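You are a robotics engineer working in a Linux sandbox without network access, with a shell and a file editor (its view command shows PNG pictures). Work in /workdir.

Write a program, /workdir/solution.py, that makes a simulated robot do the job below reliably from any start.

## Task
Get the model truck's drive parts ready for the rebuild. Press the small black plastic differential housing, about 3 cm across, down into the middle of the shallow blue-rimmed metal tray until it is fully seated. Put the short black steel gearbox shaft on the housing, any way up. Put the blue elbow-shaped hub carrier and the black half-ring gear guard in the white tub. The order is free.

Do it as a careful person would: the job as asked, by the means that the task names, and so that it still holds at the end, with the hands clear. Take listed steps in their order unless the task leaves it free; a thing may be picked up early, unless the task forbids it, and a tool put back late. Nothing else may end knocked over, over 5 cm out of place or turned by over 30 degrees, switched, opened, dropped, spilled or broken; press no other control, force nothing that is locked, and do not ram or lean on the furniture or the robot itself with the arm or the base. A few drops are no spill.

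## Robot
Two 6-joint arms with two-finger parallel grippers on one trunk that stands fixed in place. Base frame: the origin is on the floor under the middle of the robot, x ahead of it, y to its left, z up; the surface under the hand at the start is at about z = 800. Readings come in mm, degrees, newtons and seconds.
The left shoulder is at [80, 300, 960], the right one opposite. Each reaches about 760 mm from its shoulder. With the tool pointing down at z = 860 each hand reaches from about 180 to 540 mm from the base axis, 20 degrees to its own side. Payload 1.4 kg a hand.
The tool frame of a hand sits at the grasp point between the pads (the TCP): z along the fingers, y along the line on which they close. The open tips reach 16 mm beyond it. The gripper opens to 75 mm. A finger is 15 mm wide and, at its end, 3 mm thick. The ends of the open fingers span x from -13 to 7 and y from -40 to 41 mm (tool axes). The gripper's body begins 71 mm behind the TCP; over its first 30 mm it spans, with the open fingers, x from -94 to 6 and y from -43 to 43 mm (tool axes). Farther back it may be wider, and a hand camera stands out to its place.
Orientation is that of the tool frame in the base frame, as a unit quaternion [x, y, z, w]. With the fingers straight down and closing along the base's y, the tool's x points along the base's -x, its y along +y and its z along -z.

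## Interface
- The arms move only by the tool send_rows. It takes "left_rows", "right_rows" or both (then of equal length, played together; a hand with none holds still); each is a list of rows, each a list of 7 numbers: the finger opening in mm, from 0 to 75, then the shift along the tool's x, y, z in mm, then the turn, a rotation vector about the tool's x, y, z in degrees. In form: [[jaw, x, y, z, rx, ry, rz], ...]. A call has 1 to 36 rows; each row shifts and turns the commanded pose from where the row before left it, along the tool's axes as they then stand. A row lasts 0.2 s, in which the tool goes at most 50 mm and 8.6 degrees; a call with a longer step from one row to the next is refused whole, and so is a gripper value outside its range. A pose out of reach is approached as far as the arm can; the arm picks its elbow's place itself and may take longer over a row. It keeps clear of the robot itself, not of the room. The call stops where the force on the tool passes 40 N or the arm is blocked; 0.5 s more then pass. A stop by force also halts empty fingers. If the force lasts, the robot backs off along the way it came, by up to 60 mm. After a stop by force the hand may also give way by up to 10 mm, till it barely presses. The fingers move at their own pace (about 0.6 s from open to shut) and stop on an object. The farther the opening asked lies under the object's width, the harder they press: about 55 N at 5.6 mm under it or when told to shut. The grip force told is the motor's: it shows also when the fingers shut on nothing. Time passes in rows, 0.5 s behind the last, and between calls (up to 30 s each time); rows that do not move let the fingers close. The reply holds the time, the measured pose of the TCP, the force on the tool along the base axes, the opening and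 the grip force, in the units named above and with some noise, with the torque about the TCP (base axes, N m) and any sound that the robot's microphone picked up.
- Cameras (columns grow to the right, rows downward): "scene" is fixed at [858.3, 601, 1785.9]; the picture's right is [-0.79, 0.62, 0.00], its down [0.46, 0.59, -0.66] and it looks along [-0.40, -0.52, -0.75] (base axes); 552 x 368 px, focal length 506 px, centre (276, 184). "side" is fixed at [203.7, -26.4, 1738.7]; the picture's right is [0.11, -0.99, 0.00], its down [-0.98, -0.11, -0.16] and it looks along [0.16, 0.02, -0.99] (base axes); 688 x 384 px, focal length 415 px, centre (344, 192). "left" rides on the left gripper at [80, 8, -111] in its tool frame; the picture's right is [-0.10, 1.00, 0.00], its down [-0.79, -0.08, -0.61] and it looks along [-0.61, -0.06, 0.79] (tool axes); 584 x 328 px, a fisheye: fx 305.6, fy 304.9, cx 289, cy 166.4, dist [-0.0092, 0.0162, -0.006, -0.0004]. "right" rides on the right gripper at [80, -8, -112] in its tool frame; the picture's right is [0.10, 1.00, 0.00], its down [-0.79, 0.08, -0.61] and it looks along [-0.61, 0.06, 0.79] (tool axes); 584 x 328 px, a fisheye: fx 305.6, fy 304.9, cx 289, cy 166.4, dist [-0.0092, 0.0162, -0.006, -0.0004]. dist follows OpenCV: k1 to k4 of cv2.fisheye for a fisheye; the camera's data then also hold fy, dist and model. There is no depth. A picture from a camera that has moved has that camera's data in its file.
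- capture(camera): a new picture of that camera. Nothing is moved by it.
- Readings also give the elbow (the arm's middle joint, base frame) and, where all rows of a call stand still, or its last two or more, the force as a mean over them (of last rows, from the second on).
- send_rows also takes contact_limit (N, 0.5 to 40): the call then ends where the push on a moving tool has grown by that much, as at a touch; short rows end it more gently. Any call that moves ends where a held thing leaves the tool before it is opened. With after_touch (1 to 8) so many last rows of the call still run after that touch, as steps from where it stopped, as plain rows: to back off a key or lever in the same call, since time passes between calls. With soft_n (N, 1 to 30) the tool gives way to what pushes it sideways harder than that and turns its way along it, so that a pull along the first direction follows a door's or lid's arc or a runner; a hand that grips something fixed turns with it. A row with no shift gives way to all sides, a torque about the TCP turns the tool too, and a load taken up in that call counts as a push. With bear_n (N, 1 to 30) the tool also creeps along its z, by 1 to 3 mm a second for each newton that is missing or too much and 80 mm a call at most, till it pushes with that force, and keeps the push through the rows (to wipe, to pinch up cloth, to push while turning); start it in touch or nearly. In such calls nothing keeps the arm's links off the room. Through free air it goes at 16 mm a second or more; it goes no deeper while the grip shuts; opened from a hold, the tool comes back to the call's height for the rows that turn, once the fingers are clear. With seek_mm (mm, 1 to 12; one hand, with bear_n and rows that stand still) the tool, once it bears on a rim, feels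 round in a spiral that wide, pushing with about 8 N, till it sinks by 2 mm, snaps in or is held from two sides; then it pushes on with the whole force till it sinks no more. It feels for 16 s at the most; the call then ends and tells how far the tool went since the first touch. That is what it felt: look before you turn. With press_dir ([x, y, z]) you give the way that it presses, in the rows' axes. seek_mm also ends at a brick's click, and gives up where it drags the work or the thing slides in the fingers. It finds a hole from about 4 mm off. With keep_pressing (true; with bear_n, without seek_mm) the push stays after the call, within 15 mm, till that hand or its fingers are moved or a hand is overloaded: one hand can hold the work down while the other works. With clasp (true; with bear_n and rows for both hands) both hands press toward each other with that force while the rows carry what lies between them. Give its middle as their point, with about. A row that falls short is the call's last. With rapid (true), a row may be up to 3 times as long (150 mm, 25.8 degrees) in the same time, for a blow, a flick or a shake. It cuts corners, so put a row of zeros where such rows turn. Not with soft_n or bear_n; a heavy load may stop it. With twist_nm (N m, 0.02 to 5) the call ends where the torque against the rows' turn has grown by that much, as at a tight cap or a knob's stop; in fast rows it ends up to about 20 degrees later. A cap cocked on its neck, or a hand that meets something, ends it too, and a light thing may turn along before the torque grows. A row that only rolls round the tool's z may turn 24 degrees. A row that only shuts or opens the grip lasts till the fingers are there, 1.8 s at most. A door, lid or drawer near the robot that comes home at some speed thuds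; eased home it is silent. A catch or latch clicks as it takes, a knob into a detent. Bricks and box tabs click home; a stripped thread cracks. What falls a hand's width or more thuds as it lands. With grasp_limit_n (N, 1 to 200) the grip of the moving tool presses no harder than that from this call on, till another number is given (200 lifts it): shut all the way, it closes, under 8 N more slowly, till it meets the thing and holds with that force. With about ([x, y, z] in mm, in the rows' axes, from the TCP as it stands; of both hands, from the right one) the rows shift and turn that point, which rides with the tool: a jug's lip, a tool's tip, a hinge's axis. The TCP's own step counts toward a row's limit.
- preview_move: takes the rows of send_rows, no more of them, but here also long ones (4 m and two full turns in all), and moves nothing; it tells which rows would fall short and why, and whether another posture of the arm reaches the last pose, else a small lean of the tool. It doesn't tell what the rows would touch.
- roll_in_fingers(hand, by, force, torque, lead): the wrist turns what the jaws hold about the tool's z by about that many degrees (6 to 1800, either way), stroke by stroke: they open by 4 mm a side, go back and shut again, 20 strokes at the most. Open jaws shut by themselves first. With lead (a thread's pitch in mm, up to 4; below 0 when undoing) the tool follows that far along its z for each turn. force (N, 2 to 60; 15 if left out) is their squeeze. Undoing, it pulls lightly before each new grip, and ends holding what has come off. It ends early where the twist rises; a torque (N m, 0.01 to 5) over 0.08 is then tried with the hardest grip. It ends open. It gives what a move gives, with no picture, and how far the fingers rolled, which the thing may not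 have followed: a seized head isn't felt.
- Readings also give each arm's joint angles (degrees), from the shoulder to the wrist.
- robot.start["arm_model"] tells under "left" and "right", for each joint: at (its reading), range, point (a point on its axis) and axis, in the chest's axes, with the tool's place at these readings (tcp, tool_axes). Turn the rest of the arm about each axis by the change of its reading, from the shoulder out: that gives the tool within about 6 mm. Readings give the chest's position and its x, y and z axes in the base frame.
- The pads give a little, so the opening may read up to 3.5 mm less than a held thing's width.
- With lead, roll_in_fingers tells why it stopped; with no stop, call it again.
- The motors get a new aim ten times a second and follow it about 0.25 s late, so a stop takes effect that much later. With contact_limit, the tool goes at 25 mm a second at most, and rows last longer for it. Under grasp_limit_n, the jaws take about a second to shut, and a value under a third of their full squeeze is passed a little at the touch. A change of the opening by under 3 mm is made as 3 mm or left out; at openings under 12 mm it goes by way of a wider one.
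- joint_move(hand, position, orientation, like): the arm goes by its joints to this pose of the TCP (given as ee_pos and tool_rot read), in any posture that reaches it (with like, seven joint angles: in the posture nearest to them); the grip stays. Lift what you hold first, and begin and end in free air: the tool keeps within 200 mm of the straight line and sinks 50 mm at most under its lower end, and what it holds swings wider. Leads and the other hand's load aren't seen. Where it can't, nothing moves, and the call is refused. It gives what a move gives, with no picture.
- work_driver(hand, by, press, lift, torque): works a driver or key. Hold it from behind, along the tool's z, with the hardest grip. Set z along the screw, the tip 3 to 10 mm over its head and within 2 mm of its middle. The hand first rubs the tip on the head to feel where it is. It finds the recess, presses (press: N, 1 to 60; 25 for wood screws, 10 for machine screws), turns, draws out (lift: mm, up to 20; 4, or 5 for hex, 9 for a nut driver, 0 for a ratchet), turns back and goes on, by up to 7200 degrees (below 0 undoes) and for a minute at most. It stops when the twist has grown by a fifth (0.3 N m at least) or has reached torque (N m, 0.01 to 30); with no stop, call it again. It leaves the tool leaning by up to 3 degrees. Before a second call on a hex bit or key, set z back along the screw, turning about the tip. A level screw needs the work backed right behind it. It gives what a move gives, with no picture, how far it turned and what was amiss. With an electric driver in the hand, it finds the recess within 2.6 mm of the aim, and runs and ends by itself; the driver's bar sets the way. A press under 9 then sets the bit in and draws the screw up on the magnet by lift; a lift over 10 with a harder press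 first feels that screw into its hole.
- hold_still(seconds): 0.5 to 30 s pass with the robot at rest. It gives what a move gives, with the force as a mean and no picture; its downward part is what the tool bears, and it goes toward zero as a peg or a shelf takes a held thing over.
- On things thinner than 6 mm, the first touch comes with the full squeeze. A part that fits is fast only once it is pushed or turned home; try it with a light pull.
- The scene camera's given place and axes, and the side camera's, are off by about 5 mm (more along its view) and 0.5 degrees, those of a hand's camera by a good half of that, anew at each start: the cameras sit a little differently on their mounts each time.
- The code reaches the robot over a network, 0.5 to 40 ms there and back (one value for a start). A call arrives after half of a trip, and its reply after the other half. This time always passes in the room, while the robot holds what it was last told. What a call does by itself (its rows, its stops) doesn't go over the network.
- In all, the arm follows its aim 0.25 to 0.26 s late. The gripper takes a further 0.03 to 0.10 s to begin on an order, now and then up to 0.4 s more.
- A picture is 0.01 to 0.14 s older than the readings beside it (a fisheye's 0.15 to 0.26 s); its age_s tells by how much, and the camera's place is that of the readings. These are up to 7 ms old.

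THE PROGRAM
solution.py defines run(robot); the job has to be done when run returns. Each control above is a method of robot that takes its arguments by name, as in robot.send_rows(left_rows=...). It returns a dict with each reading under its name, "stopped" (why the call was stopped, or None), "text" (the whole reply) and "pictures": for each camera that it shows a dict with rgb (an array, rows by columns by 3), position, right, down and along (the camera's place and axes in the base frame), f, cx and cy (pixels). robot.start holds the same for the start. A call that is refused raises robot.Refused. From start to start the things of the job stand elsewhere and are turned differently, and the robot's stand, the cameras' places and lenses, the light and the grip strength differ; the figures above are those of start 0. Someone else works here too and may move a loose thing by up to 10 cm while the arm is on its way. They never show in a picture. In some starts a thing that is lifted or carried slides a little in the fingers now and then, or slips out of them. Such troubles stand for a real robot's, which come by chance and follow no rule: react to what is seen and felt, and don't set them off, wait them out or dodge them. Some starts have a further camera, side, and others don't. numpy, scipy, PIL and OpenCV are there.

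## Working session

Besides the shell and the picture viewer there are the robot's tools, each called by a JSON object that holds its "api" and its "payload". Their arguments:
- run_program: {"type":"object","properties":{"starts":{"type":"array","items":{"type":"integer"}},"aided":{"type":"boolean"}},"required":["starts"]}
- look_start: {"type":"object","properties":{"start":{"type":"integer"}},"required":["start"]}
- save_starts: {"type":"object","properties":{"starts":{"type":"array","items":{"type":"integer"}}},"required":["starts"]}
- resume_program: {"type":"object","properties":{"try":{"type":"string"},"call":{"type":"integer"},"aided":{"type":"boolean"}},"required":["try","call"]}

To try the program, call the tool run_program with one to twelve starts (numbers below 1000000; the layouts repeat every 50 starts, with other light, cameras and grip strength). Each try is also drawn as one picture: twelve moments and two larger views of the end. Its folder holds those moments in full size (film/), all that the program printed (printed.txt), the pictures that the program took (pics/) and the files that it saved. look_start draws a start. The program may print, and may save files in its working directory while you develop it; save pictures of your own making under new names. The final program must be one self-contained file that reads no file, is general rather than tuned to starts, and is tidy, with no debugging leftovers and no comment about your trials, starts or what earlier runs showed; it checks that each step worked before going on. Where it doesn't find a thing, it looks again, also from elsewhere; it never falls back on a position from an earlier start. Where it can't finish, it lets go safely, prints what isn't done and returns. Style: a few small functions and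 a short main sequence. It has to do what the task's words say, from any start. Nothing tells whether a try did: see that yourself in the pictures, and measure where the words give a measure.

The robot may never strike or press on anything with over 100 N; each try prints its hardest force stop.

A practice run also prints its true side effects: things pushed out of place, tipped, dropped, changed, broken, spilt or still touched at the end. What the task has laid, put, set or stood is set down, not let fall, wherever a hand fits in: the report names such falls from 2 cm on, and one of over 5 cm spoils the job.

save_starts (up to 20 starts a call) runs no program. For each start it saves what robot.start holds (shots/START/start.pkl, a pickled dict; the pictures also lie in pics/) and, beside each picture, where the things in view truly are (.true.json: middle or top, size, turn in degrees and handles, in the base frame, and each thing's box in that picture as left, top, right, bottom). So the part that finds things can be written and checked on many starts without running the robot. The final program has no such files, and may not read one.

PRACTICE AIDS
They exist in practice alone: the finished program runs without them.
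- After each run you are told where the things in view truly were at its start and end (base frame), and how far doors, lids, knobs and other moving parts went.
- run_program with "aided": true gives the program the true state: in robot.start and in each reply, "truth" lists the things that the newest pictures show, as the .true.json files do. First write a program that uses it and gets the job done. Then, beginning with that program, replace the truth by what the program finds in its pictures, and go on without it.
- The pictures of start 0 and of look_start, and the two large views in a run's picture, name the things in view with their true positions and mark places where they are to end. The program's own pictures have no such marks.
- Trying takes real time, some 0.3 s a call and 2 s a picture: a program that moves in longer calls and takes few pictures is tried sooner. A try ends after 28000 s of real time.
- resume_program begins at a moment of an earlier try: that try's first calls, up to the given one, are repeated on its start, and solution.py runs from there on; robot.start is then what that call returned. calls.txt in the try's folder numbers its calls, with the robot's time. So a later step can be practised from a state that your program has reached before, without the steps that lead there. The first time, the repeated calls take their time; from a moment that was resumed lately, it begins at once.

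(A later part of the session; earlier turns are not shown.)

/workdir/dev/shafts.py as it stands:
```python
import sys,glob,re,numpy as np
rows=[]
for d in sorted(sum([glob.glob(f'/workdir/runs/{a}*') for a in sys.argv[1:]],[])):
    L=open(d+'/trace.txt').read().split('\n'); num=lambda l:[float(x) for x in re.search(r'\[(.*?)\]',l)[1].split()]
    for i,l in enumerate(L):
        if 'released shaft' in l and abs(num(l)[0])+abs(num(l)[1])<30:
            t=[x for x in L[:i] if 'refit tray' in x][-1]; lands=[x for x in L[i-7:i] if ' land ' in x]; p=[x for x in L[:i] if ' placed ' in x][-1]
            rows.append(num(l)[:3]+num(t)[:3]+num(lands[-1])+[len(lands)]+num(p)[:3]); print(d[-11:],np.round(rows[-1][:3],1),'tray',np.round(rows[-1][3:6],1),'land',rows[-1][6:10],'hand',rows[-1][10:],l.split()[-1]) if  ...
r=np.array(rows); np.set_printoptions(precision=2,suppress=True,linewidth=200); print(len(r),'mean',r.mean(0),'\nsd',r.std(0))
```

{"api": "run_program", "payload": {"starts": [100,101,102,103,104,105,106,107,108,109,110,111], "aided": true}}

```text
start 100: the program ran to its end; ended at 551 s after 227 calls; force stops 0; side effects: none; picture: runs/062_start100/film.png
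truly, at the start (base frame, mm): differential housing middle [308.0, 60.0, 806.0], turned -121.0 degrees; blue parts tray top [520.0, 27.0, 802.0], turned -20.0 degrees; gearbox shaft middle [403.0, 73.0, 805.0], turned 139.0 degrees; blue hub carrier middle [429.0, -18.0, 808.0], turned -157.0 degrees; screw tub middle [581.0, -79.0, 834.0], turned 176.0 degrees; gear guard middle [534.0, 135.0, 810.0], turned 102.0 degrees; 8 mm socket screw middle [565.0, 324.0, 804.0], turned -90.0 degrees; swollen battery pack middle [575.0, -300.0, 815.0], turned -85.0 degrees; wire offcut middle [580.0, 265.0, 804.0], turned -90.0 degrees; outer pack socket middle [626.0, 308.0, 806.0], turned -16.0 degrees; wire offcut middle [620.0, 246.0, 804.0], turned -90.0 degrees; black battery lead middle [643.0, 386.0, 852.0]; red battery lead middle [649.0, 384.0, 853.0]; wire offcut middle [562.0, 511.0, 804.0], turned -90.0 degrees; slanted shim middle [675.0, 360.0, 804.0], turned -108.0 degrees; wide wedge shim middle [681.0, 343.0, 804.0], turned -90.0 degrees
truly, at the end (base frame, mm): differential housing middle [523.0, 26.0, 808.0], turned 137.0 degrees; blue parts tray top [520.0, 26.0, 802.0], turned -20.0 degrees; gearbox shaft middle [522.0, 31.0, 819.0], turned -20.0 degrees; blue hub carrier middle [573.0, -73.0, 821.0], turned 68.0 degrees; screw tub middle [582.0, -79.0, 834.0], turned 176.0 degrees; gear guard middle [599.0, -88.0, 813.0], turned -23.0 degrees; 8 mm socket screw middle [565.0, 324.0, 804.0], turned -90.0 degrees; swollen battery pack middle [575.0, -300.0, 815.0], turned -85.0 degrees; wire offcut middle [580.0, 265.0, 804.0], turned -90.0 degrees; black battery lead middle [643.0, 386.0, 852.0]; red battery lead middle [649.0, 384.0, 853.0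]; outer pack socket middle [626.0, 308.0, 806.0], turned -16.0 degrees; wire offcut middle [620.0, 246.0, 804.0], turned -90.0 degrees; slanted shim middle [675.0, 360.0, 804.0], turned -108.0 degrees; wide wedge shim middle [681.0, 343.0, 804.0], turned -90.0 degrees; open tin of tip tinner middle [695.0, -315.0, 805.0], turned -90.0 degrees
truly, parts that move: front right wheel hub turns from 0 (shut) to 360 (open) degrees: 0 at the start, 0 to 0 on the way, 0 at the end; steering wheel turns from -35 (shut) to 35 (open) degrees: -0 at the start, -0 to -0 on the way, -0 at the end; transmitter power switch slides from 0 (shut) to 8 (open) mm: 0 at the start, 0 to 0 on the way, 0 at the end; outer battery door turns from 0 (shut) to 90 (open) degrees: 90 at the start, 90 to 90 on the way, 90 at the end; rear outer door latch turns from 0 (shut) to 90 (open) degrees: 0 at the start, 0 to 0 on the way, 0 at the end; throttle trigger slides from 0 (shut) to 12 (open) mm: -0 at the start, -0 to -0 on the way, -0 at the end

start 101: the program ran to its end; ended at 445 s after 200 calls; force stops 0; side effects: none; picture: runs/062_start101/film.png
truly, at the start (base frame, mm): differential housing middle [507.0, 160.0, 806.0], turned -72.0 degrees; blue parts tray top [587.0, -18.0, 802.0], turned -153.0 degrees; gearbox shaft middle [394.0, 32.0, 805.0], turned 19.0 degrees; blue hub carrier middle [412.0, -72.0, 808.0], turned -132.0 degrees; screw tub middle [580.0, -150.0, 834.0], turned -90.0 degrees; gear guard middle [619.0, 130.0, 810.0], turned -134.0 degrees; swollen battery pack middle [625.0, -300.0, 815.0], turned -85.0 degrees; front right wheel hub middle [617.0, 409.0, 854.0], turned to 0.0 degrees (shut 0.0, open 360.0); wire offcut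 middle [630.0, 265.0, 804.0], turned -90.0 degrees; wire offcut middle [670.0, 246.0, 804.0], turned -90.0 degrees; outer pack socket middle [676.0, 308.0, 806.0], turned -16.0 degrees; balance plug middle [658.0, 438.0, 847.0], turned -90.0 degrees; black battery lead middle [693.0, 386.0, 852.0]; red battery lead middle [699.0, 384.0, 853.0]; slanted shim middle [725.0, 360.0, 804.0], turned -108.0 degrees; wide wedge shim middle [731.0, 343.0, 804.0], turned -90.0 degrees
truly, at the end (base frame, mm): differential housing middle [587.0, -19.0, 808.0], turned 174.0 degrees; blue parts tray top [586.0, -17.0, 802.0], turned -152.0 degrees; gearbox shaft middle [583.0, -15.0, 819.0], turned 15.0 degrees; blue hub carrier middle [592.0, -156.0, 812.0], turned 150.0 degrees; screw tub middle [580.0, -150.0, 834.0], turned -90.0 degrees; gear guard middle [559.0, -139.0, 813.0], turned 101.0 degrees; front right wheel hub middle [617.0, 409.0, 854.0], turned to 0.0 degrees (shut 0.0, open 360.0); swollen battery pack middle [625.0, -300.0, 815.0], turned -85.0 degrees; balance plug middle [658.0, 438.0, 847.0], turned -90.0 degrees; wire offcut middle [630.0, 265.0, 804.0], turned -90.0 degrees; black battery lead middle [693.0, 386.0, 852.0]; black power lead middle [694.0, 484.0, 873.0]; red battery lead middle [699.0, 384.0, 853.0]; outer pack socket middle [676.0, 308.0, 806.0], turned -16.0 degrees; red power lead middle [699.0, 477.0, 877.0]; front outer door latch middle [692.0, 497.0, 869.0], turned to 0.0 degrees (shut 0.0, open 90.0)
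truly, parts that move: front right wheel hub turns from 0 (shut) to 360 (open) degrees: 0 at the start, 0 to 0 on the way, 0 at the end; steering wheel turns from -35 (shut) to 35 (open) degrees: -0 at the start, -0 to -0 on the way, -0 at the end; transmitter power switch slides from 0 (shut) to 8 (open) mm: 0 at the start, 0 to 0 on the way, 0 at the end; front outer door latch turns from 0 (shut) to 90 (open) degrees: 0 at the start, 0 to 0 on the way, 0 at the end; outer battery door turns from 0 (shut) to 90 (open) degrees: 90 at the start, 90 to 90 on the way, 90 at the end; throttle trigger slides from 0 (shut) to 12 (open) mm: -0 at the start, -0 to -0 on the way, -0 at the end

start 102: the program ran to its end; ended at 408 s after 170 calls; force stops 0; side effects: none; picture: runs/062_start102/film.png
truly, at the start (base frame, mm): differential housing middle [356.0, 207.0, 806.0], turned 151.0 degrees; blue parts tray top [489.0, 49.0, 802.0], turned 144.0 degrees; gearbox shaft middle [249.0, -86.0, 805.0], turned 48.0 degrees; blue hub carrier middle [219.0, 28.0, 808.0], turned 137.0 degrees; screw tub middle [492.0, -93.0, 834.0], turned 52.0 degrees; gear guard middle [567.0, 177.0, 810.0], turned 97.0 degrees; swollen battery pack middle [525.0, -300.0, 815.0], turned -85.0 degrees; wire offcut middle [530.0, 265.0, 804.0], turned -90.0 degrees; front right wheel hub middle [517.0, 409.0, 854.0], turned to 0.0 degrees (shut 0.0, open 360.0); outer pack socket middle [576.0, 308.0, 806.0], turned -16.0 degrees; wire offcut middle [570.0, 246.0, 804.0], turned -90.0 degrees; black battery lead middle [593.0, 386.0, 852.0]; red battery lead middle [599.0, 384.0, 853.0]; slanted shim middle [625.0, 360.0, 804.0], turned -108.0 degrees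; wide wedge shim middle [631.0, 343.0, 804.0], turned -90.0 degrees; wire offcut middle [512.0, 511.0, 804.0], turned -90.0 degrees
truly, at the end (base frame, mm): differential housing middle [490.0, 50.0, 808.0], turned -100.0 degrees; blue parts tray top [489.0, 49.0, 802.0], turned 144.0 degrees; gearbox shaft middle [485.0, 46.0, 819.0], turned 97.0 degrees; blue hub carrier middle [462.0, -93.0, 813.0], turned 178.0 degrees; screw tub middle [487.0, -95.0, 834.0], turned 46.0 degrees; gear guard middle [502.0, -93.0, 813.0], turned 23.0 degrees; front right wheel hub middle [517.0, 409.0, 854.0], turned to 0.0 degrees (shut 0.0, open 360.0); 8 mm socket screw middle [515.0, 324.0, 804.0], turned -90.0 degrees; swollen battery pack middle [525.0, -300.0, 815.0], turned -85.0 degrees; wire offcut middle [530.0, 265.0, 804.0], turned -90.0 degrees; black battery lead middle [593.0, 386.0, 852.0]; red battery lead middle [599.0, 384.0, 853.0]; black power lead middle [594.0, 484.0, 873.0]; red power lead middle [599.0, 477.0, 877.0]; outer pack socket middle [576.0, 308.0, 806.0], turned -16.0 degrees; red power lead middle [607.0, 506.0, 884.0]
truly, parts that move: front right wheel hub turns from 0 (shut) to 360 (open) degrees: 0 at the start, 0 to 0 on the way, 0 at the end; steering wheel turns from -35 (shut) to 35 (open) degrees: -0 at the start, -0 to -0 on the way, -0 at the end; transmitter power switch slides from 0 (shut) to 8 (open) mm: 0 at the start, 0 to 0 on the way, 0 at the end; outer battery door turns from 0 (shut) to 90 (open) degrees: 90 at the start, 90 to 90 on the way, 90 at the end; throttle trigger slides from 0 (shut) to 12 (open) mm: -0 at the start, -0 to -0 on the way, -0 at the end

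start 103: the program ran to its end; ended at 423 s after 189 calls; force stops 0; side effects: none; picture: runs/062_start103/film.png
truly, at the start (base frame, mm): differential housing middle [378.0, 99.0, 806.0], turned -85.0 degrees; blue parts tray top [586.0, 137.0, 802.0], turned 67.0 degrees; gearbox shaft middle [340.0, -143.0, 805.0], turned -96.0 degrees; blue hub carrier middle [290.0, 78.0, 808.0], turned -68.0 degrees; screw tub middle [594.0, -110.0, 834.0], turned -180.0 degrees; gear guard middle [608.0, 40.0, 810.0], turned 155.0 degrees; swollen battery pack middle [575.0, -300.0, 815.0], turned -85.0 degrees; front right wheel hub middle [567.0, 409.0, 854.0], turned to 0.0 degrees (shut 0.0, open 360.0); wire offcut middle [580.0, 265.0, 804.0], turned -90.0 degrees; outer pack socket middle [626.0, 308.0, 806.0], turned -16.0 degrees; wire offcut middle [620.0, 246.0, 804.0], turned -90.0 degrees; black battery lead middle [643.0, 386.0, 852.0]; blue parts tray middle [583.0, 136.0, 806.0], turned 87.0 degrees; red battery lead middle [649.0, 384.0, 853.0]; wire offcut middle [562.0, 511.0, 804.0], turned -90.0 degrees; slanted shim middle [675.0, 360.0, 804.0], turned -108.0 degrees
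truly, at the end (base frame, mm): differential housing middle [586.0, 136.0, 808.0], turned -157.0 degrees; blue parts tray top [586.0, 137.0, 802.0], turned 67.0 degrees; gearbox shaft middle [582.0, 137.0, 819.0], turned 44.0 degrees; blue hub carrier middle [573.0, -121.0, 813.0], turned -149.0 degrees; screw tub middle [595.0, -110.0, 834.0], turned -180.0 degrees; gear guard middle [608.0, -108.0, 813.0], turned 94.0 degrees; front right wheel hub middle [567.0, 409.0, 854.0], turned to 0.0 degrees (shut 0.0, open 360.0); 8 mm socket screw middle [565.0, 324.0, 804.0], turned -90.0 degrees; swollen battery pack middle [575.0, -300.0, 815.0], turned -85.0 degrees; wire offcut middle [580.0, 265.0, 804.0], turned -90.0 degrees; black battery lead middle [643.0, 386.0, 852.0]; red battery lead middle [649.0, 384.0, 853.0]; black power lead middle [644.0, 484.0, 873.0]; outer pack socket middle [626.0, 308.0, 806.0], turned -16.0 degrees; red power lead middle [649.0, 477.0, 877.0]; wire offcut middle [620.0, 246.0, 804.0], turned -90.0 degrees
truly, parts that move: front right wheel hub turns from 0 (shut) to 360 (open) degrees: 0 at the start, 0 to 0 on the way, 0 at the end; steering wheel turns from -35 (shut) to 35 (open) degrees: -0 at the start, -0 to -0 on the way, -0 at the end; outer battery door turns from 0 (shut) to 90 (open) degrees: 90 at the start, 90 to 90 on the way, 90 at the end; transmitter power switch slides from 0 (shut) to 8 (open) mm: 0 at the start, 0 to 0 on the way, 0 at the end; throttle trigger slides from 0 (shut) to 12 (open) mm: -0 at the start, -0 to -0 on the way, -0 at the end

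start 104: the program ran to its end; ended at 493 s after 199 calls; force stops 0; side effects: none; picture: runs/062_start104/film.png
truly, at the start (base frame, mm): differential housing middle [410.0, -48.0, 806.0], turned -29.0 degrees; blue parts tray top [614.0, 39.0, 802.0], turned -108.0 degrees; gearbox shaft middle [470.0, -63.0, 805.0], turned -160.0 degrees; blue hub carrier middle [352.0, -23.0, 808.0], turned 61.0 degrees; screw tub middle [530.0, -150.0, 834.0], turned -90.0 degrees; gear guard middle [515.0, 123.0, 810.0], turned 93.0 degrees; swollen battery pack middle [575.0, -300.0, 815.0], turned -85.0 degrees; front right wheel hub middle [567.0, 409.0, 854.0], turned to 0.0 degrees (shut 0.0, open 360.0); wire offcut middle [580.0, 265.0, 804.0], turned -90.0 degrees; outer pack socket middle [626.0, 308.0, 806.0], turned -16.0 degrees; wire offcut middle [620.0, 246.0, 804.0], turned -90.0 degrees; black battery lead middle [643.0, 386.0, 852.0]; red battery lead middle [649.0, 384.0, 853.0]; slanted shim middle [675.0, 360.0, 804.0], turned -108.0 degrees; wide wedge shim middle [681.0, 343.0, 804.0], turned -90.0 degrees; black power lead middle [644.0, 484.0, 873.0]
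truly, at the end (base frame, mm): differential housing middle [613.0, 39.0, 808.0], turned 36.0 degrees; blue parts tray top [611.0, 39.0, 802.0], turned -109.0 degrees; gearbox shaft middle [617.0, 39.0, 819.0], turned -125.0 degrees; blue hub carrier middle [514.0, -152.0, 817.0], turned 118.0 degrees; screw tub middle [529.0, -150.0, 834.0], turned -90.0 degrees; gear guard middle [534.0, -148.0, 824.0], turned 127.0 degrees; front right wheel hub middle [567.0, 409.0, 854.0], turned to 0.0 degrees (shut 0.0, open 360.0); swollen battery pack middle [575.0, -300.0, 815.0], turned -85.0 degrees; wire offcut middle [580.0, 265.0, 804.0], turned -90.0 degrees; black battery lead middle [643.0, 386.0, 852.0]; red battery lead middle [649.0, 384.0, 853.0]; outer pack socket middle [626.0, 308.0, 806.0], turned -16.0 degrees; wire offcut middle [620.0, 246.0, 804.0], turned -90.0 degrees; red power lead middle [657.0, 506.0, 884.0]; outer battery door middle [616.0, 557.0, 818.0], turned to 90.0 degrees (shut 0.0, open 90.0); blue motor lead middle [646.0, 547.0, 877.0]
truly, parts that move: front right wheel hub turns from 0 (shut) to 360 (open) degrees: 0 at the start, 0 to 0 on the way, 0 at the end; steering wheel turns from -35 (shut) to 35 (open) degrees: -0 at the start, -0 to -0 on the way, -0 at the end; outer battery door turns from 0 (shut) to 90 (open) degrees: 90 at the start, 90 to 90 on the way, 90 at the end; transmitter power switch slides from 0 (shut) to 8 (open) mm: 0 at the start, 0 to 0 on the way, 0 at the end; throttle trigger slides from 0 (shut) to 12 (open) mm: -0 at the start, -0 to -0 on the way, -0 at the end

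start 105: the program ran to its end; ended at 604 s after 262 calls; force stops 0; side effects: none; picture: runs/062_start105/film.png
truly, at the start (base frame, mm): differential housing middle [327.0, 98.0, 806.0], turned -144.0 degrees; blue parts tray top [515.0, 116.0, 802.0], turned -118.0 degrees; gearbox shaft middle [403.0, -125.0, 805.0], turned 116.0 degrees; blue hub carrier middle [356.0, -72.0, 808.0], turned -84.0 degrees; screw tub middle [570.0, -98.0, 834.0], turned 95.0 degrees; gear guard middle [600.0, 102.0, 810.0], turned -97.0 degrees; swollen battery pack middle [575.0, -250.0, 815.0], turned -85.0 degrees; 8 mm socket screw middle [565.0, 374.0, 804.0], turned -90.0 degrees; wire offcut middle [580.0, 315.0, 804.0], turned -90.0 degrees; front right wheel hub middle [567.0, 459.0, 854.0], turned to 0.0 degrees (shut 0.0, open 360.0); blue parts tray middle [519.0, 116.0, 806.0], turned -98.0 degrees; wire offcut middle [620.0, 296.0, 804.0], turned -90.0 degrees; outer pack socket middle [626.0, 358.0, 806.0], turned -16.0 degrees; black battery lead middle [643.0, 436.0, 852.0]; red battery lead middle [649.0, 434.0, 853.0]; slanted shim middle [675.0, 410.0, 804.0], turned -108.0 degrees
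truly, at the end (base frame, mm): differential housing middle [517.0, 115.0, 808.0], turned -162.0 degrees; blue parts tray top [515.0, 115.0, 802.0], turned -118.0 degrees; gearbox shaft middle [514.0, 116.0, 819.0], turned 38.0 degrees; blue hub carrier middle [556.0, -99.0, 812.0], turned -160.0 degrees; screw tub middle [570.0, -96.0, 834.0], turned 95.0 degrees; gear guard middle [584.0, -79.0, 813.0], turned -73.0 degrees; front right wheel hub middle [567.0, 459.0, 854.0], turned to 0.0 degrees (shut 0.0, open 360.0); 8 mm socket screw middle [565.0, 374.0, 804.0], turned -90.0 degrees; wire offcut middle [580.0, 315.0, 804.0], turned -90.0 degrees; swollen battery pack middle [575.0, -250.0, 815.0], turned -85.0 degrees; outer pack socket middle [626.0, 358.0, 806.0], turned -16.0 degrees; black battery lead middle [643.0, 436.0, 852.0]; wire offcut middle [620.0, 296.0, 804.0], turned -90.0 degrees; red battery lead middle [649.0, 434.0, 853.0]; blue parts tray middle [519.0, 115.0, 806.0], turned -98.0 degrees; black power lead middle [644.0, 534.0, 873.0]
truly, parts that move: front right wheel hub turns from 0 (shut) to 360 (open) degrees: 0 at the start, 0 to 0 on the way, 0 at the end; steering wheel turns from -35 (shut) to 35 (open) degrees: -0 at the start, -0 to -0 on the way, -0 at the end; transmitter power switch slides from 0 (shut) to 8 (open) mm: 0 at the start, 0 to 0 on the way, 0 at the end; throttle trigger slides from 0 (shut) to 12 (open) mm: -0 at the start, -0 to -0 on the way, -0 at the end

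start 106: the program ran to its end; ended at 467 s after 208 calls; force stops 0; side effects: none; picture: runs/062_start106/film.png
truly, at the start (base frame, mm): differential housing middle [448.0, 55.0, 806.0], turned -152.0 degrees; blue parts tray top [590.0, 63.0, 802.0], turned -157.0 degrees; gearbox shaft middle [372.0, -107.0, 805.0], turned 164.0 degrees; blue hub carrier middle [400.0, -39.0, 808.0], turned 12.0 degrees; screw tub middle [578.0, -78.0, 834.0], turned -98.0 degrees; gear guard middle [600.0, 175.0, 810.0], turned -147.0 degrees; swollen battery pack middle [575.0, -250.0, 815.0], turned -85.0 degrees; wire offcut middle [580.0, 315.0, 804.0], turned -90.0 degrees; front right wheel hub middle [567.0, 459.0, 854.0], turned to 0.0 degrees (shut 0.0, open 360.0); wire offcut middle [620.0, 296.0, 804.0], turned -90.0 degrees; outer pack socket middle [626.0, 358.0, 806.0], turned -16.0 degrees; black battery lead middle [643.0, 436.0, 852.0]; red battery lead middle [649.0, 434.0, 853.0]; open tin of tip tinner middle [695.0, -265.0, 805.0], turned -90.0 degrees; slanted shim middle [675.0, 410.0, 804.0], turned -108.0 degrees; wide wedge shim middle [681.0, 393.0, 804.0], turned -90.0 degrees
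truly, at the end (base frame, mm): differential housing middle [593.0, 61.0, 808.0], turned -178.0 degrees; blue parts tray top [590.0, 63.0, 802.0], turned -157.0 degrees; gearbox shaft middle [586.0, 65.0, 819.0], turned 23.0 degrees; blue hub carrier middle [598.0, -67.0, 812.0], turned -45.0 degrees; screw tub middle [578.0, -78.0, 834.0], turned -98.0 degrees; gear guard middle [559.0, -71.0, 813.0], turned 111.0 degrees; front right wheel hub middle [567.0, 459.0, 854.0], turned to 0.0 degrees (shut 0.0, open 360.0); wire offcut middle [580.0, 315.0, 804.0], turned -90.0 degrees; swollen battery pack middle [575.0, -250.0, 815.0], turned -85.0 degrees; outer pack socket middle [626.0, 358.0, 806.0], turned -16.0 degrees; black battery lead middle [643.0, 436.0, 852.0]; wire offcut middle [620.0, 296.0, 804.0], turned -90.0 degrees; red battery lead middle [649.0, 434.0, 853.0]; black power lead middle [644.0, 534.0, 873.0]; red power lead middle [649.0, 527.0, 877.0]; red power lead middle [657.0, 556.0, 884.0]
truly, parts that move: front right wheel hub turns from 0 (shut) to 360 (open) degrees: 0 at the start, 0 to 0 on the way, 0 at the end; steering wheel turns from -35 (shut) to 35 (open) degrees: -0 at the start, -0 to -0 on the way, -0 at the end; transmitter power switch slides from 0 (shut) to 8 (open) mm: 0 at the start, 0 to 0 on the way, 0 at the end; throttle trigger slides from 0 (shut) to 12 (open) mm: -0 at the start, -0 to -0 on the way, -0 at the end; outer battery door turns from 0 (shut) to 90 (open) degrees: 90 at the start, 90 to 90 on the way, 90 at the end

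start 107: the program ran to its end; ended at 466 s after 204 calls; force stops 0; side effects: none; picture: runs/062_start107/film.png
truly, at the start (base frame, mm): differential housing middle [399.0, 143.0, 806.0], turned 97.0 degrees; blue parts tray top [519.0, 3.0, 802.0], turned -60.0 degrees; gearbox shaft middle [417.0, -89.0, 805.0], turned -129.0 degrees; blue hub carrier middle [406.0, -188.0, 808.0], turned -36.0 degrees; screw tub middle [543.0, -185.0, 834.0], turned -47.0 degrees; gear guard middle [615.0, 19.0, 810.0], turned -134.0 degrees; front right wheel hub middle [567.0, 359.0, 854.0], turned to 0.0 degrees (shut 0.0, open 360.0); 8 mm socket screw middle [565.0, 274.0, 804.0], turned -90.0 degrees; swollen battery pack middle [575.0, -350.0, 815.0], turned -85.0 degrees; wire offcut middle [580.0, 215.0, 804.0], turned -90.0 degrees; outer pack socket middle [626.0, 258.0, 806.0], turned -16.0 degrees; black battery lead middle [643.0, 336.0, 852.0]; red battery lead middle [649.0, 334.0, 853.0]; wire offcut middle [620.0, 196.0, 804.0], turned -90.0 degrees; black power lead middle [644.0, 434.0, 873.0]; red power lead middle [649.0, 427.0, 877.0]
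truly, at the end (base frame, mm): differential housing middle [519.0, 1.0, 808.0], turned 78.0 degrees; blue parts tray top [516.0, -1.0, 802.0], turned -60.0 degrees; gearbox shaft middle [519.0, 2.0, 820.0], turned -82.0 degrees; blue hub carrier middle [562.0, -200.0, 817.0], turned -22.0 degrees; screw tub middle [543.0, -185.0, 834.0], turned -47.0 degrees; gear guard middle [525.0, -176.0, 813.0], turned 121.0 degrees; front right wheel hub middle [567.0, 359.0, 854.0], turned to 0.0 degrees (shut 0.0, open 360.0); swollen battery pack middle [575.0, -350.0, 815.0], turned -85.0 degrees; 8 mm socket screw middle [565.0, 274.0, 804.0], turned -90.0 degrees; black power lead middle [644.0, 434.0, 873.0]; front outer door latch middle [642.0, 447.0, 869.0], turned to 0.0 degrees (shut 0.0, open 90.0); red power lead middle [649.0, 427.0, 877.0]; wire offcut middle [580.0, 215.0, 804.0], turned -90.0 degrees; black battery lead middle [643.0, 336.0, 852.0]; outer battery door middle [616.0, 507.0, 818.0], turned to 90.0 degrees (shut 0.0, open 90.0); red battery lead middle [649.0, 334.0, 853.0]
truly, parts that move: front right wheel hub turns from 0 (shut) to 360 (open) degrees: 0 at the start, 0 to 0 on the way, 0 at the end; steering wheel turns from -35 (shut) to 35 (open) degrees: -0 at the start, -0 to -0 on the way, -0 at the end; front outer door latch turns from 0 (shut) to 90 (open) degrees: 0 at the start, 0 to 0 on the way, 0 at the end; outer battery door turns from 0 (shut) to 90 (open) degrees: 90 at the start, 90 to 90 on the way, 90 at the end; transmitter power switch slides from 0 (shut) to 8 (open) mm: 0 at the start, 0 to 0 on the way, 0 at the end; throttle trigger slides from 0 (shut) to 12 (open) mm: -0 at the start, -0 to -0 on the way, -0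 at the end

start 108: the program ran to its end; ended at 533 s after 243 calls; force stops 0; side effects: none; picture: runs/062_start108/film.png
truly, at the start (base frame, mm): differential housing middle [386.0, -59.0, 806.0], turned 5.0 degrees; blue parts tray top [585.0, 5.0, 802.0], turned 64.0 degrees; gearbox shaft middle [462.0, -2.0, 805.0], turned 61.0 degrees; blue hub carrier middle [330.0, -97.0, 808.0], turned 67.0 degrees; screw tub middle [498.0, -156.0, 834.0], turned 160.0 degrees; gear guard middle [483.0, 116.0, 810.0], turned 26.0 degrees; front right wheel hub middle [517.0, 359.0, 854.0], turned to 0.0 degrees (shut 0.0, open 360.0); 8 mm socket screw middle [515.0, 274.0, 804.0], turned -90.0 degrees; swollen battery pack middle [525.0, -350.0, 815.0], turned -85.0 degrees; wire offcut middle [530.0, 215.0, 804.0], turned -90.0 degrees; outer pack socket middle [576.0, 258.0, 806.0], turned -16.0 degrees; black battery lead middle [593.0, 336.0, 852.0]; red battery lead middle [599.0, 334.0, 853.0]; wire offcut middle [512.0, 461.0, 804.0], turned -90.0 degrees; black power lead middle [594.0, 434.0, 873.0]; red power lead middle [599.0, 427.0, 877.0]
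truly, at the end (base frame, mm): differential housing middle [586.0, 5.0, 808.0], turned 32.0 degrees; blue parts tray top [584.0, 7.0, 802.0], turned 66.0 degrees; gearbox shaft middle [598.0, 2.0, 817.0], turned -134.0 degrees; blue hub carrier middle [485.0, -151.0, 818.0], turned 72.0 degrees; screw tub middle [500.0, -157.0, 834.0], turned 161.0 degrees; gear guard middle [520.0, -171.0, 813.0], turned -69.0 degrees; front right wheel hub middle [517.0, 359.0, 854.0], turned to 0.0 degrees (shut 0.0, open 360.0); swollen battery pack middle [525.0, -350.0, 815.0], turned -85.0 degrees; black power lead middle [594.0, 434.0, 873.0]; front outer door latch middle [592.0, 447.0, 869.0], turned to 0.0 degrees (shut 0.0, open 90.0); red power lead middle [599.0, 427.0, 877.0]; black battery lead middle [593.0, 336.0, 852.0]; outer battery door middle [566.0, 507.0, 818.0], turned to 90.0 degrees (shut 0.0, open 90.0); red battery lead middle [599.0, 334.0, 853.0]; red power lead middle [607.0, 456.0, 884.0]; black power lead middle [603.0, 466.0, 876.0]
truly, parts that move: front right wheel hub turns from 0 (shut) to 360 (open) degrees: 0 at the start, 0 to 0 on the way, 0 at the end; steering wheel turns from -35 (shut) to 35 (open) degrees: -0 at the start, -0 to -0 on the way, -0 at the end; transmitter power switch slides from 0 (shut) to 8 (open) mm: 0 at the start, 0 to 0 on the way, 0 at the end; front outer door latch turns from 0 (shut) to 90 (open) degrees: 0 at the start, 0 to 0 on the way, 0 at the end; outer battery door turns from 0 (shut) to 90 (open) degrees: 90 at the start, 90 to 90 on the way, 90 at the end; throttle trigger slides from 0 (shut) to 12 (open) mm: -0 at the start, -0 to -0 on the way, -0 at the end

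start 109: the program ran to its end; ended at 492 s after 227 calls; force stops 0; side effects: none; picture: runs/062_start109/film.png
truly, at the start (base frame, mm): differential housing middle [409.0, 58.0, 806.0], turned 49.0 degrees; blue parts tray top [624.0, 33.0, 802.0], turned 58.0 degrees; gearbox shaft middle [421.0, -85.0, 805.0], turned -177.0 degrees; blue hub carrier middle [286.0, -82.0, 808.0], turned -21.0 degrees; screw tub middle [521.0, -105.0, 834.0], turned -91.0 degrees; gear guard middle [517.0, 50.0, 810.0], turned -84.0 degrees; 8 mm socket screw middle [565.0, 324.0, 804.0], turned -90.0 degrees; swollen battery pack middle [575.0, -300.0, 815.0], turned -85.0 degrees; wire offcut middle [580.0, 265.0, 804.0], turned -90.0 degrees; outer pack socket middle [626.0, 308.0, 806.0], turned -16.0 degrees; wire offcut middle [620.0, 246.0, 804.0], turned -90.0 degrees; black battery lead middle [643.0, 386.0, 852.0]; red battery lead middle [649.0, 384.0, 853.0]; wire offcut middle [562.0, 511.0, 804.0], turned -90.0 degrees; slanted shim middle [675.0, 360.0, 804.0], turned -108.0 degrees; wide wedge shim middle [681.0, 343.0, 804.0], turned -90.0 degrees
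truly, at the end (base frame, mm): differential housing middle [631.0, 30.0, 808.0], turned 25.0 degrees; blue parts tray top [629.0, 33.0, 802.0], turned 62.0 degrees; gearbox shaft middle [634.0, 30.0, 819.0], turned -130.0 degrees; blue hub carrier middle [506.0, -110.0, 812.0], turned -97.0 degrees; screw tub middle [521.0, -105.0, 834.0], turned -91.0 degrees; gear guard middle [528.0, -84.0, 813.0], turned -69.0 degrees; swollen battery pack middle [575.0, -300.0, 815.0], turned -85.0 degrees; wire offcut middle [580.0, 265.0, 804.0], turned -90.0 degrees; black battery lead middle [643.0, 386.0, 852.0]; red battery lead middle [649.0, 384.0, 853.0]; black power lead middle [644.0, 484.0, 873.0]; outer pack socket middle [626.0, 308.0, 806.0], turned -16.0 degrees; red power lead middle [649.0, 477.0, 877.0]; wire offcut middle [620.0, 246.0, 804.0], turned -90.0 degrees; outer battery door middle [616.0, 557.0, 818.0], turned to 90.0 degrees (shut 0.0, open 90.0); red power lead middle [657.0, 506.0, 884.0]
truly, parts that move: front right wheel hub turns from 0 (shut) to 360 (open) degrees: 0 at the start, 0 to 0 on the way, 0 at the end; steering wheel turns from -35 (shut) to 35 (open) degrees: -0 at the start, -0 to -0 on the way, -0 at the end; transmitter power switch slides from 0 (shut) to 8 (open) mm: 0 at the start, 0 to 0 on the way, 0 at the end; outer battery door turns from 0 (shut) to 90 (open) degrees: 90 at the start, 90 to 90 on the way, 90 at the end; throttle trigger slides from 0 (shut) to 12 (open) mm: -0 at the start, -0 to -0 on the way, -0 at the end

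start 110: the program ran to its end; ended at 488 s after 222 calls; force stops 0; side effects: none; picture: runs/062_start110/film.png
truly, at the start (base frame, mm): differential housing middle [421.0, 105.0, 806.0], turned -19.0 degrees; blue parts tray top [520.0, 60.0, 802.0], turned -83.0 degrees; gearbox shaft middle [349.0, -160.0, 805.0], turned 111.0 degrees; blue hub carrier middle [323.0, -37.0, 808.0], turned -106.0 degrees; screw tub middle [585.0, -96.0, 834.0], turned 100.0 degrees; gear guard middle [574.0, 174.0, 810.0], turned -22.0 degrees; 8 mm socket screw middle [565.0, 324.0, 804.0], turned -90.0 degrees; swollen battery pack middle [575.0, -300.0, 815.0], turned -85.0 degrees; wire offcut middle [580.0, 265.0, 804.0], turned -90.0 degrees; outer pack socket middle [626.0, 308.0, 806.0], turned -16.0 degrees; wire offcut middle [620.0, 246.0, 804.0], turned -90.0 degrees; black battery lead middle [643.0, 386.0, 852.0]; red battery lead middle [649.0, 384.0, 853.0]; blue parts tray middle [523.0, 62.0, 806.0], turned -63.0 degrees; wire offcut middle [562.0, 511.0, 804.0], turned -90.0 degrees; slanted shim middle [675.0, 360.0, 804.0], turned -108.0 degrees
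truly, at the end (base frame, mm): differential housing middle [522.0, 61.0, 808.0], turned -127.0 degrees; blue parts tray top [520.0, 60.0, 802.0], turned -83.0 degrees; gearbox shaft middle [517.0, 60.0, 819.0], turned 70.0 degrees; blue hub carrier middle [573.0, -107.0, 812.0], turned -142.0 degrees; screw tub middle [585.0, -96.0, 834.0], turned 100.0 degrees; gear guard middle [608.0, -98.0, 813.0], turned -72.0 degrees; 8 mm socket screw middle [565.0, 324.0, 804.0], turned -90.0 degrees; swollen battery pack middle [575.0, -300.0, 815.0], turned -85.0 degrees; wire offcut middle [580.0, 265.0, 804.0], turned -90.0 degrees; black battery lead middle [643.0, 386.0, 852.0]; red battery lead middle [649.0, 384.0, 853.0]; outer pack socket middle [626.0, 308.0, 806.0], turned -16.0 degrees; outer battery door middle [616.0, 557.0, 818.0], turned to 90.0 degrees (shut 0.0, open 90.0); red power lead middle [657.0, 506.0, 884.0]; wire offcut middle [620.0, 246.0, 804.0], turned -90.0 degrees; blue motor lead middle [646.0, 547.0, 877.0]
truly, parts that move: front right wheel hub turns from 0 (shut) to 360 (open) degrees: 0 at the start, 0 to 0 on the way, 0 at the end; steering wheel turns from -35 (shut) to 35 (open) degrees: -0 at the start, -0 to -0 on the way, -0 at the end; transmitter power switch slides from 0 (shut) to 8 (open) mm: 0 at the start, 0 to 0 on the way, 0 at the end; throttle trigger slides from 0 (shut) to 12 (open) mm: -0 at the start, -0 to -0 on the way, -0 at the end; outer battery door turns from 0 (shut) to 90 (open) degrees: 90 at the start, 90 to 90 on the way, 90 at the end; front outer door latch turns from 0 (shut) to 90 (open) degrees: 0 at the start, 0 to 0 on the way, 0 at the end

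start 111: the program ran to its end; ended at 426 s after 192 calls; force stops 0; side effects: none; picture: runs/062_start111/film.png
truly, at the start (base frame, mm): differential housing middle [265.0, 22.0, 806.0], turned -23.0 degrees; blue parts tray top [561.0, -36.0, 802.0], turned -161.0 degrees; gearbox shaft middle [336.0, 2.0, 805.0], turned 88.0 degrees; blue hub carrier middle [387.0, -29.0, 808.0], turned -65.0 degrees; screw tub middle [509.0, -191.0, 834.0], turned 2.0 degrees; gear guard middle [514.0, 86.0, 810.0], turned 103.0 degrees; front right wheel hub middle [517.0, 359.0, 854.0], turned to 0.0 degrees (shut 0.0, open 360.0); 8 mm socket screw middle [515.0, 274.0, 804.0], turned -90.0 degrees; swollen battery pack middle [525.0, -350.0, 815.0], turned -85.0 degrees; wire offcut middle [530.0, 215.0, 804.0], turned -90.0 degrees; outer pack socket middle [576.0, 258.0, 806.0], turned -16.0 degrees; black battery lead middle [593.0, 336.0, 852.0]; red battery lead middle [599.0, 334.0, 853.0]; wire offcut middle [512.0, 461.0, 804.0], turned -90.0 degrees; wire offcut middle [570.0, 196.0, 804.0], turned -90.0 degrees; red power lead middle [599.0, 427.0, 877.0]
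truly, at the end (base frame, mm): differential housing middle [562.0, -36.0, 808.0], turned -125.0 degrees; blue parts tray top [561.0, -35.0, 802.0], turned -161.0 degrees; gearbox shaft middle [558.0, -36.0, 819.0], turned 71.0 degrees; blue hub carrier middle [487.0, -198.0, 812.0], turned -158.0 degrees; screw tub middle [509.0, -191.0, 834.0], turned 2.0 degrees; gear guard middle [525.0, -177.0, 813.0], turned 115.0 degrees; swollen battery pack middle [525.0, -350.0, 815.0], turned -85.0 degrees; red power lead middle [599.0, 427.0, 877.0]; black battery lead middle [593.0, 336.0, 852.0]; outer battery door middle [566.0, 507.0, 818.0], turned to 90.0 degrees (shut 0.0, open 90.0); red power lead middle [607.0, 456.0, 884.0]; red battery lead middle [599.0, 334.0, 853.0]; blue motor lead middle [596.0, 497.0, 877.0]; yellow motor lead middle [595.0, 512.0, 886.0]; yellow motor lead middle [602.0, 497.0, 883.0]; wire offcut middle [530.0, 215.0, 804.0], turned -90.0 degrees
truly, parts that move: front right wheel hub turns from 0 (shut) to 360 (open) degrees: 0 at the start, 0 to 0 on the way, 0 at the end; steering wheel turns from -35 (shut) to 35 (open) degrees: -0 at the start, -0 to -0 on the way, -0 at the end; transmitter power switch slides from 0 (shut) to 8 (open) mm: 0 at the start, 0 to 0 on the way, 0 at the end; outer battery door turns from 0 (shut) to 90 (open) degrees: 90 at the start, 90 to 90 on the way, 90 at the end; throttle trigger slides from 0 (shut) to 12 (open) mm: -0 at the start, -0 to -0 on the way, -0 at the end; front outer door latch turns from 0 (shut) to 90 (open) degrees: 0 at the start, 0 to 0 on the way, 0 at the end
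```

```bash
cd /workdir; python dev/brief.py 062; python dev/shafts.py 062; sed -e 's/  */ /g' runs/062_start108/trace.txt | cut -c1-150 | tail -42; ls runs/062_start108/pics | tail -5
```

```text
062_start100: | b60 <left arm: the guard has slipped out> 15 | b49>b43 g | b65>b34 c | b104>b32 P15 h(2.8,1.0,2) | b42>b68 s- | b78>b34 s(5.1,0.1,11) seat0.38 t551
062_start101: | b35>b96 g | b92>b47 g | b98>b39 c | b59>b41 P8 h(0.1,2.2,2) | b107>b32 s(5.7,-0.2,10) seat0.34 t444
062_start102: | b70>b42 g | b97>b40 c | b114>b49 P16 h(-0.2,-1.4,2) | b72>b41 s(6.4,-0.3,10) seat0.34 t408
062_start103: | b32>b37 g | b75>b35 c | b91>b37 P13 h(-0.9,-0.4,2) | b91>b74 s- | b82>b43 s(4.1,-0.2,11) seat0.33 t422
062_start104: | b30 <right arm: the guard has slipped out> 7 | b54>b59 g | b83>b40 c | b83>b37 P8 h(-0.7,1.9,2) | b67>b27 s(4.0,-0.1,11) seat0.46 t492
062_start105: | b42>b82 g | b73 <right arm: the guard has slipped out> 0 | b87>b38 g | b95>b36 c BAD(c152 housing 1.31) <the housing is not where it was> | b78>b71 h- | b79>b63 P15 h(-0.9,1.8,2) | b88>b67 s- | b69>b45 s(3.2,-0.3,11) seat0.33 t603
062_start106: | b44>b103 g | b81>b40 g | b86>b46 c | b90>b35 P8 h(-2.0,3.0,2) | b89>b65 s- | b70>b44 s(7.9,1.1,12) seat0.34 t467
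062_start107: | b43>b99 g | b82>b60 g BAD(c102 carrier 1.35) <the carrier is not where it was> | b109>b49 c | b42>b48 P10 h(-0.2,3.6,2) | b91>b43 s(0.6,0.1,13) seat0.42 t465
062_start108: | b35>b81 g | b100>b56 c | b85>b33 P8 h(-0.8,1.8,2) | b37>b34 P8 h(-1.0,-2.6,2) | b54>b85 s- | b91>b41 s(12.3,-1.0,10) seat0.34 t533
062_start109: | b46>b64 g BAD(c81 carrier 1.35) <the carrier is not where it was> | b96>b61 c | b100>b31 P8 h(-0.0,-9.4,1) | b45>b47 P7 h(-0.8,-4.9,1) BAD(c202 shaft 0.47) | b83>b36 s(2.9,0.3,11) seat0.21 t492
062_start110: | b46>b81 g | b88>b42 g | b103>b36 c BAD(c123 housing 1.31) <the housing is not where it was> | b40>b74 h- | b70>b48 P13 h(-0.7,2.1,2) | b127>b32 s(5.1,-0.5,10) seat0.35 t487
062_start111: | b38>b86 g | b72>b62 c | b99>b40 P10 h(-0.6,1.3,2) | b80>b75 s- | b98>b45 s(3.9,-1.4,11) seat0.40 t426
62_start100 [ 5.1  0.1 11. ] tray [-1.2 -1.2  0.1] land [-0.1, 0.7, -0.4, 5] hand [-1.9, 1.1, 0.8] 5.0
62_start101 [ 5.7 -0.2 10. ] tray [-0.  -0.9 -2. ] land [0.0, -0.4, 1.3, 2] hand [-1.1, 0.2, 3.1] 5.0
62_start102 [ 6.4 -0.3 10. ] tray [-0.5  0.  -1. ] land [-0.0, 0.0, 1.3, 2] hand [-0.1, 0.1, 3.1] 6.0
62_start104 [ 4.  -0.1 11. ] tray [ 1.3  1.3 -2.2] land [1.2, -0.4, 0.5, 1] hand [0.5, -2.4, 2.2] 5.0
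62_start106 [ 7.9  1.1 12. ] tray [-0.3 -0.5 -1.8] land [-0.3, -0.1, -1.6, 1] hand [-0.7, -0.1, 3.8] 2.0
62_start107 [ 0.6  0.1 13. ] tray [-0.9  1.2 -0.8] land [-0.7, -0.8, -0.7, 2] hand [-0.5, -0.7, 2.0] 0.0
62_start108 [12.3 -1.  10. ] tray [-0.2 -2.5 -3.1] land [2.6, -2.9, 7.2, 5] hand [-0.3, 2.0, 3.4] 1.0
62_start110 [ 5.1 -0.5 10. ] tray [-0.5  0.8 -1.7] land [-0.4, -0.7, -0.9, 2] hand [0.3, 0.2, 3.2] 5.0
12 mean [ 5.1  -0.2  10.92  0.01 -0.19 -1.58  0.33 -0.36  0.82  2.17 -0.6   0.05  2.48] 
sd [2.8  0.6  0.86 1.03 1.04 0.77 0.9  0.9  2.16 1.4  1.72 1.   0.85]
c188 p56 refit shaft s 0.13 err [-2.7 -0.1 -0. -0. ] tilt 0
c190 p57 refit shaft s 0.15 err [-3.2 -0.2 -0.4 0.1] tilt 0
c192 p58 refit shaft s 0.15 err [-2.7 -0.3 -0.6 -0.5] tilt 0
c194 p59 refit shaft s 0.15 err [-2.5 -0.4 -0.9 -0.6] tilt 0
c195 p59 land [-1.3 -0.6 0.3]
c196 p59 gripped b54 8.6 [-1.3 0.3] [1.3 0.4 0.9 0.9] tilt 0
c197 p59 lifted 8.6 [ 1.6 -0.5 -0. 0.9] tilt 1
c197 p59 PLAN shaft 15.9 right [-9.3 0. 5.3 0. 8.8] 20 None [360. 0. 800. 75.]
c201 p59 land [ 0.4 -0. 0.9]
c201 p59 placed b85 8.6 [-0.3 -2.1 -0.9 0.8] tilt 1
c203 p59 released shaft rel [-216.7 -56. -2. 89. ] tilt 0.0
c203 p59 PLAN shaft 12.5 left [ -8. 0. 5. 180. 8.8] 40 housing [ 4. -0.5 12.5 180. ]
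c207 p60 refit shaft s 0.14 err [-2.6 -2.6 -0. -0.6] tilt 0
c209 p61 refit shaft s 0.19 err [-2.9 -2.6 0.3 0.2] tilt 0
c211 p62 refit shaft s 0.20 err [-2.8 -2.3 0.7 0.3] tilt 0
c213 p63 refit shaft s 0.26 err [-2.6 -1.6 1.2 0.2] tilt 0
c214 p63 land [-0.6 -0.4 1.9]
c215 p63 gripped b91 8.6 [0.5 2. ] [-1.8 1.6 -1.2 0.8] tilt 1
c216 p63 lifted 8.6 [-2.5 1.2 -1.8 -0.2] tilt 0
c216 p63 PLAN shaft 8.4 left [ -8.5 0. 7. -180. 8.8] 40 housing [ 4. -0.5 12.5 180. ]
c219 p64 refit tray s 0.27 err [-1.3 -2.3 -3.2 1.2] tilt 0
c221 p65 refit tray s 0.12 err [-0.3 -2.7 -3.3 0.1] tilt 0
c223 p66 refit tray s 0.12 err [-0.2 -2.8 -3.2 0. ] tilt 0
c225 p67 refit tray s 0.13 err [-0.2 -2.5 -3.1 0.1] tilt 0
c226 p67 land [-1.5 0.4 -0.6]
c228 p67 land [-1. 0.9 -0.1]
c230 p67 land [ 1.9 -1.4 5.9]
c232 p67 land [ 1. -0.7 5.8]
c233 p67 land [ 2.6 -2.9 7.2]
c233 p67 placed b41 8.6 [-0.3 2. 3.4 -0.2] tilt 1
c235 p67 released shaft rel [ 12.3 -1. 10. 177. ] tilt 1.0
c242 p69 refit tray s 0.15 err [ 0.8 -1.6 -3.1 0.2] tilt 0
c242 p69 refit tray s 0.11 err [ 0.5 -2.5 -3. -0.2] tilt 0
c242 p69 refit tray s 0.11 err [ 0.3 -3.2 -2.9 0.1] tilt 0
c242 p69 refit tray s 0.11 err [ 1.4 0.7 -3. -0.5] tilt 0
c242 p69 refit tray s 0.12 err [ 1.7 0.4 -2.9 -0.7] tilt 0
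c242 p69 shaft seat 0.34 beside 0.37 [ 8. -14. 30.] true [ 0.4 -14.9 12. 98. ]
The carrier is in its place.
The guard is in its place.
The housing is in its place.
The shaft is in its place.
calls 243 pics 70 t 533.4 real 938
261_left.png
275_left.json
275_left.png
279_right.json
279_right.png
```

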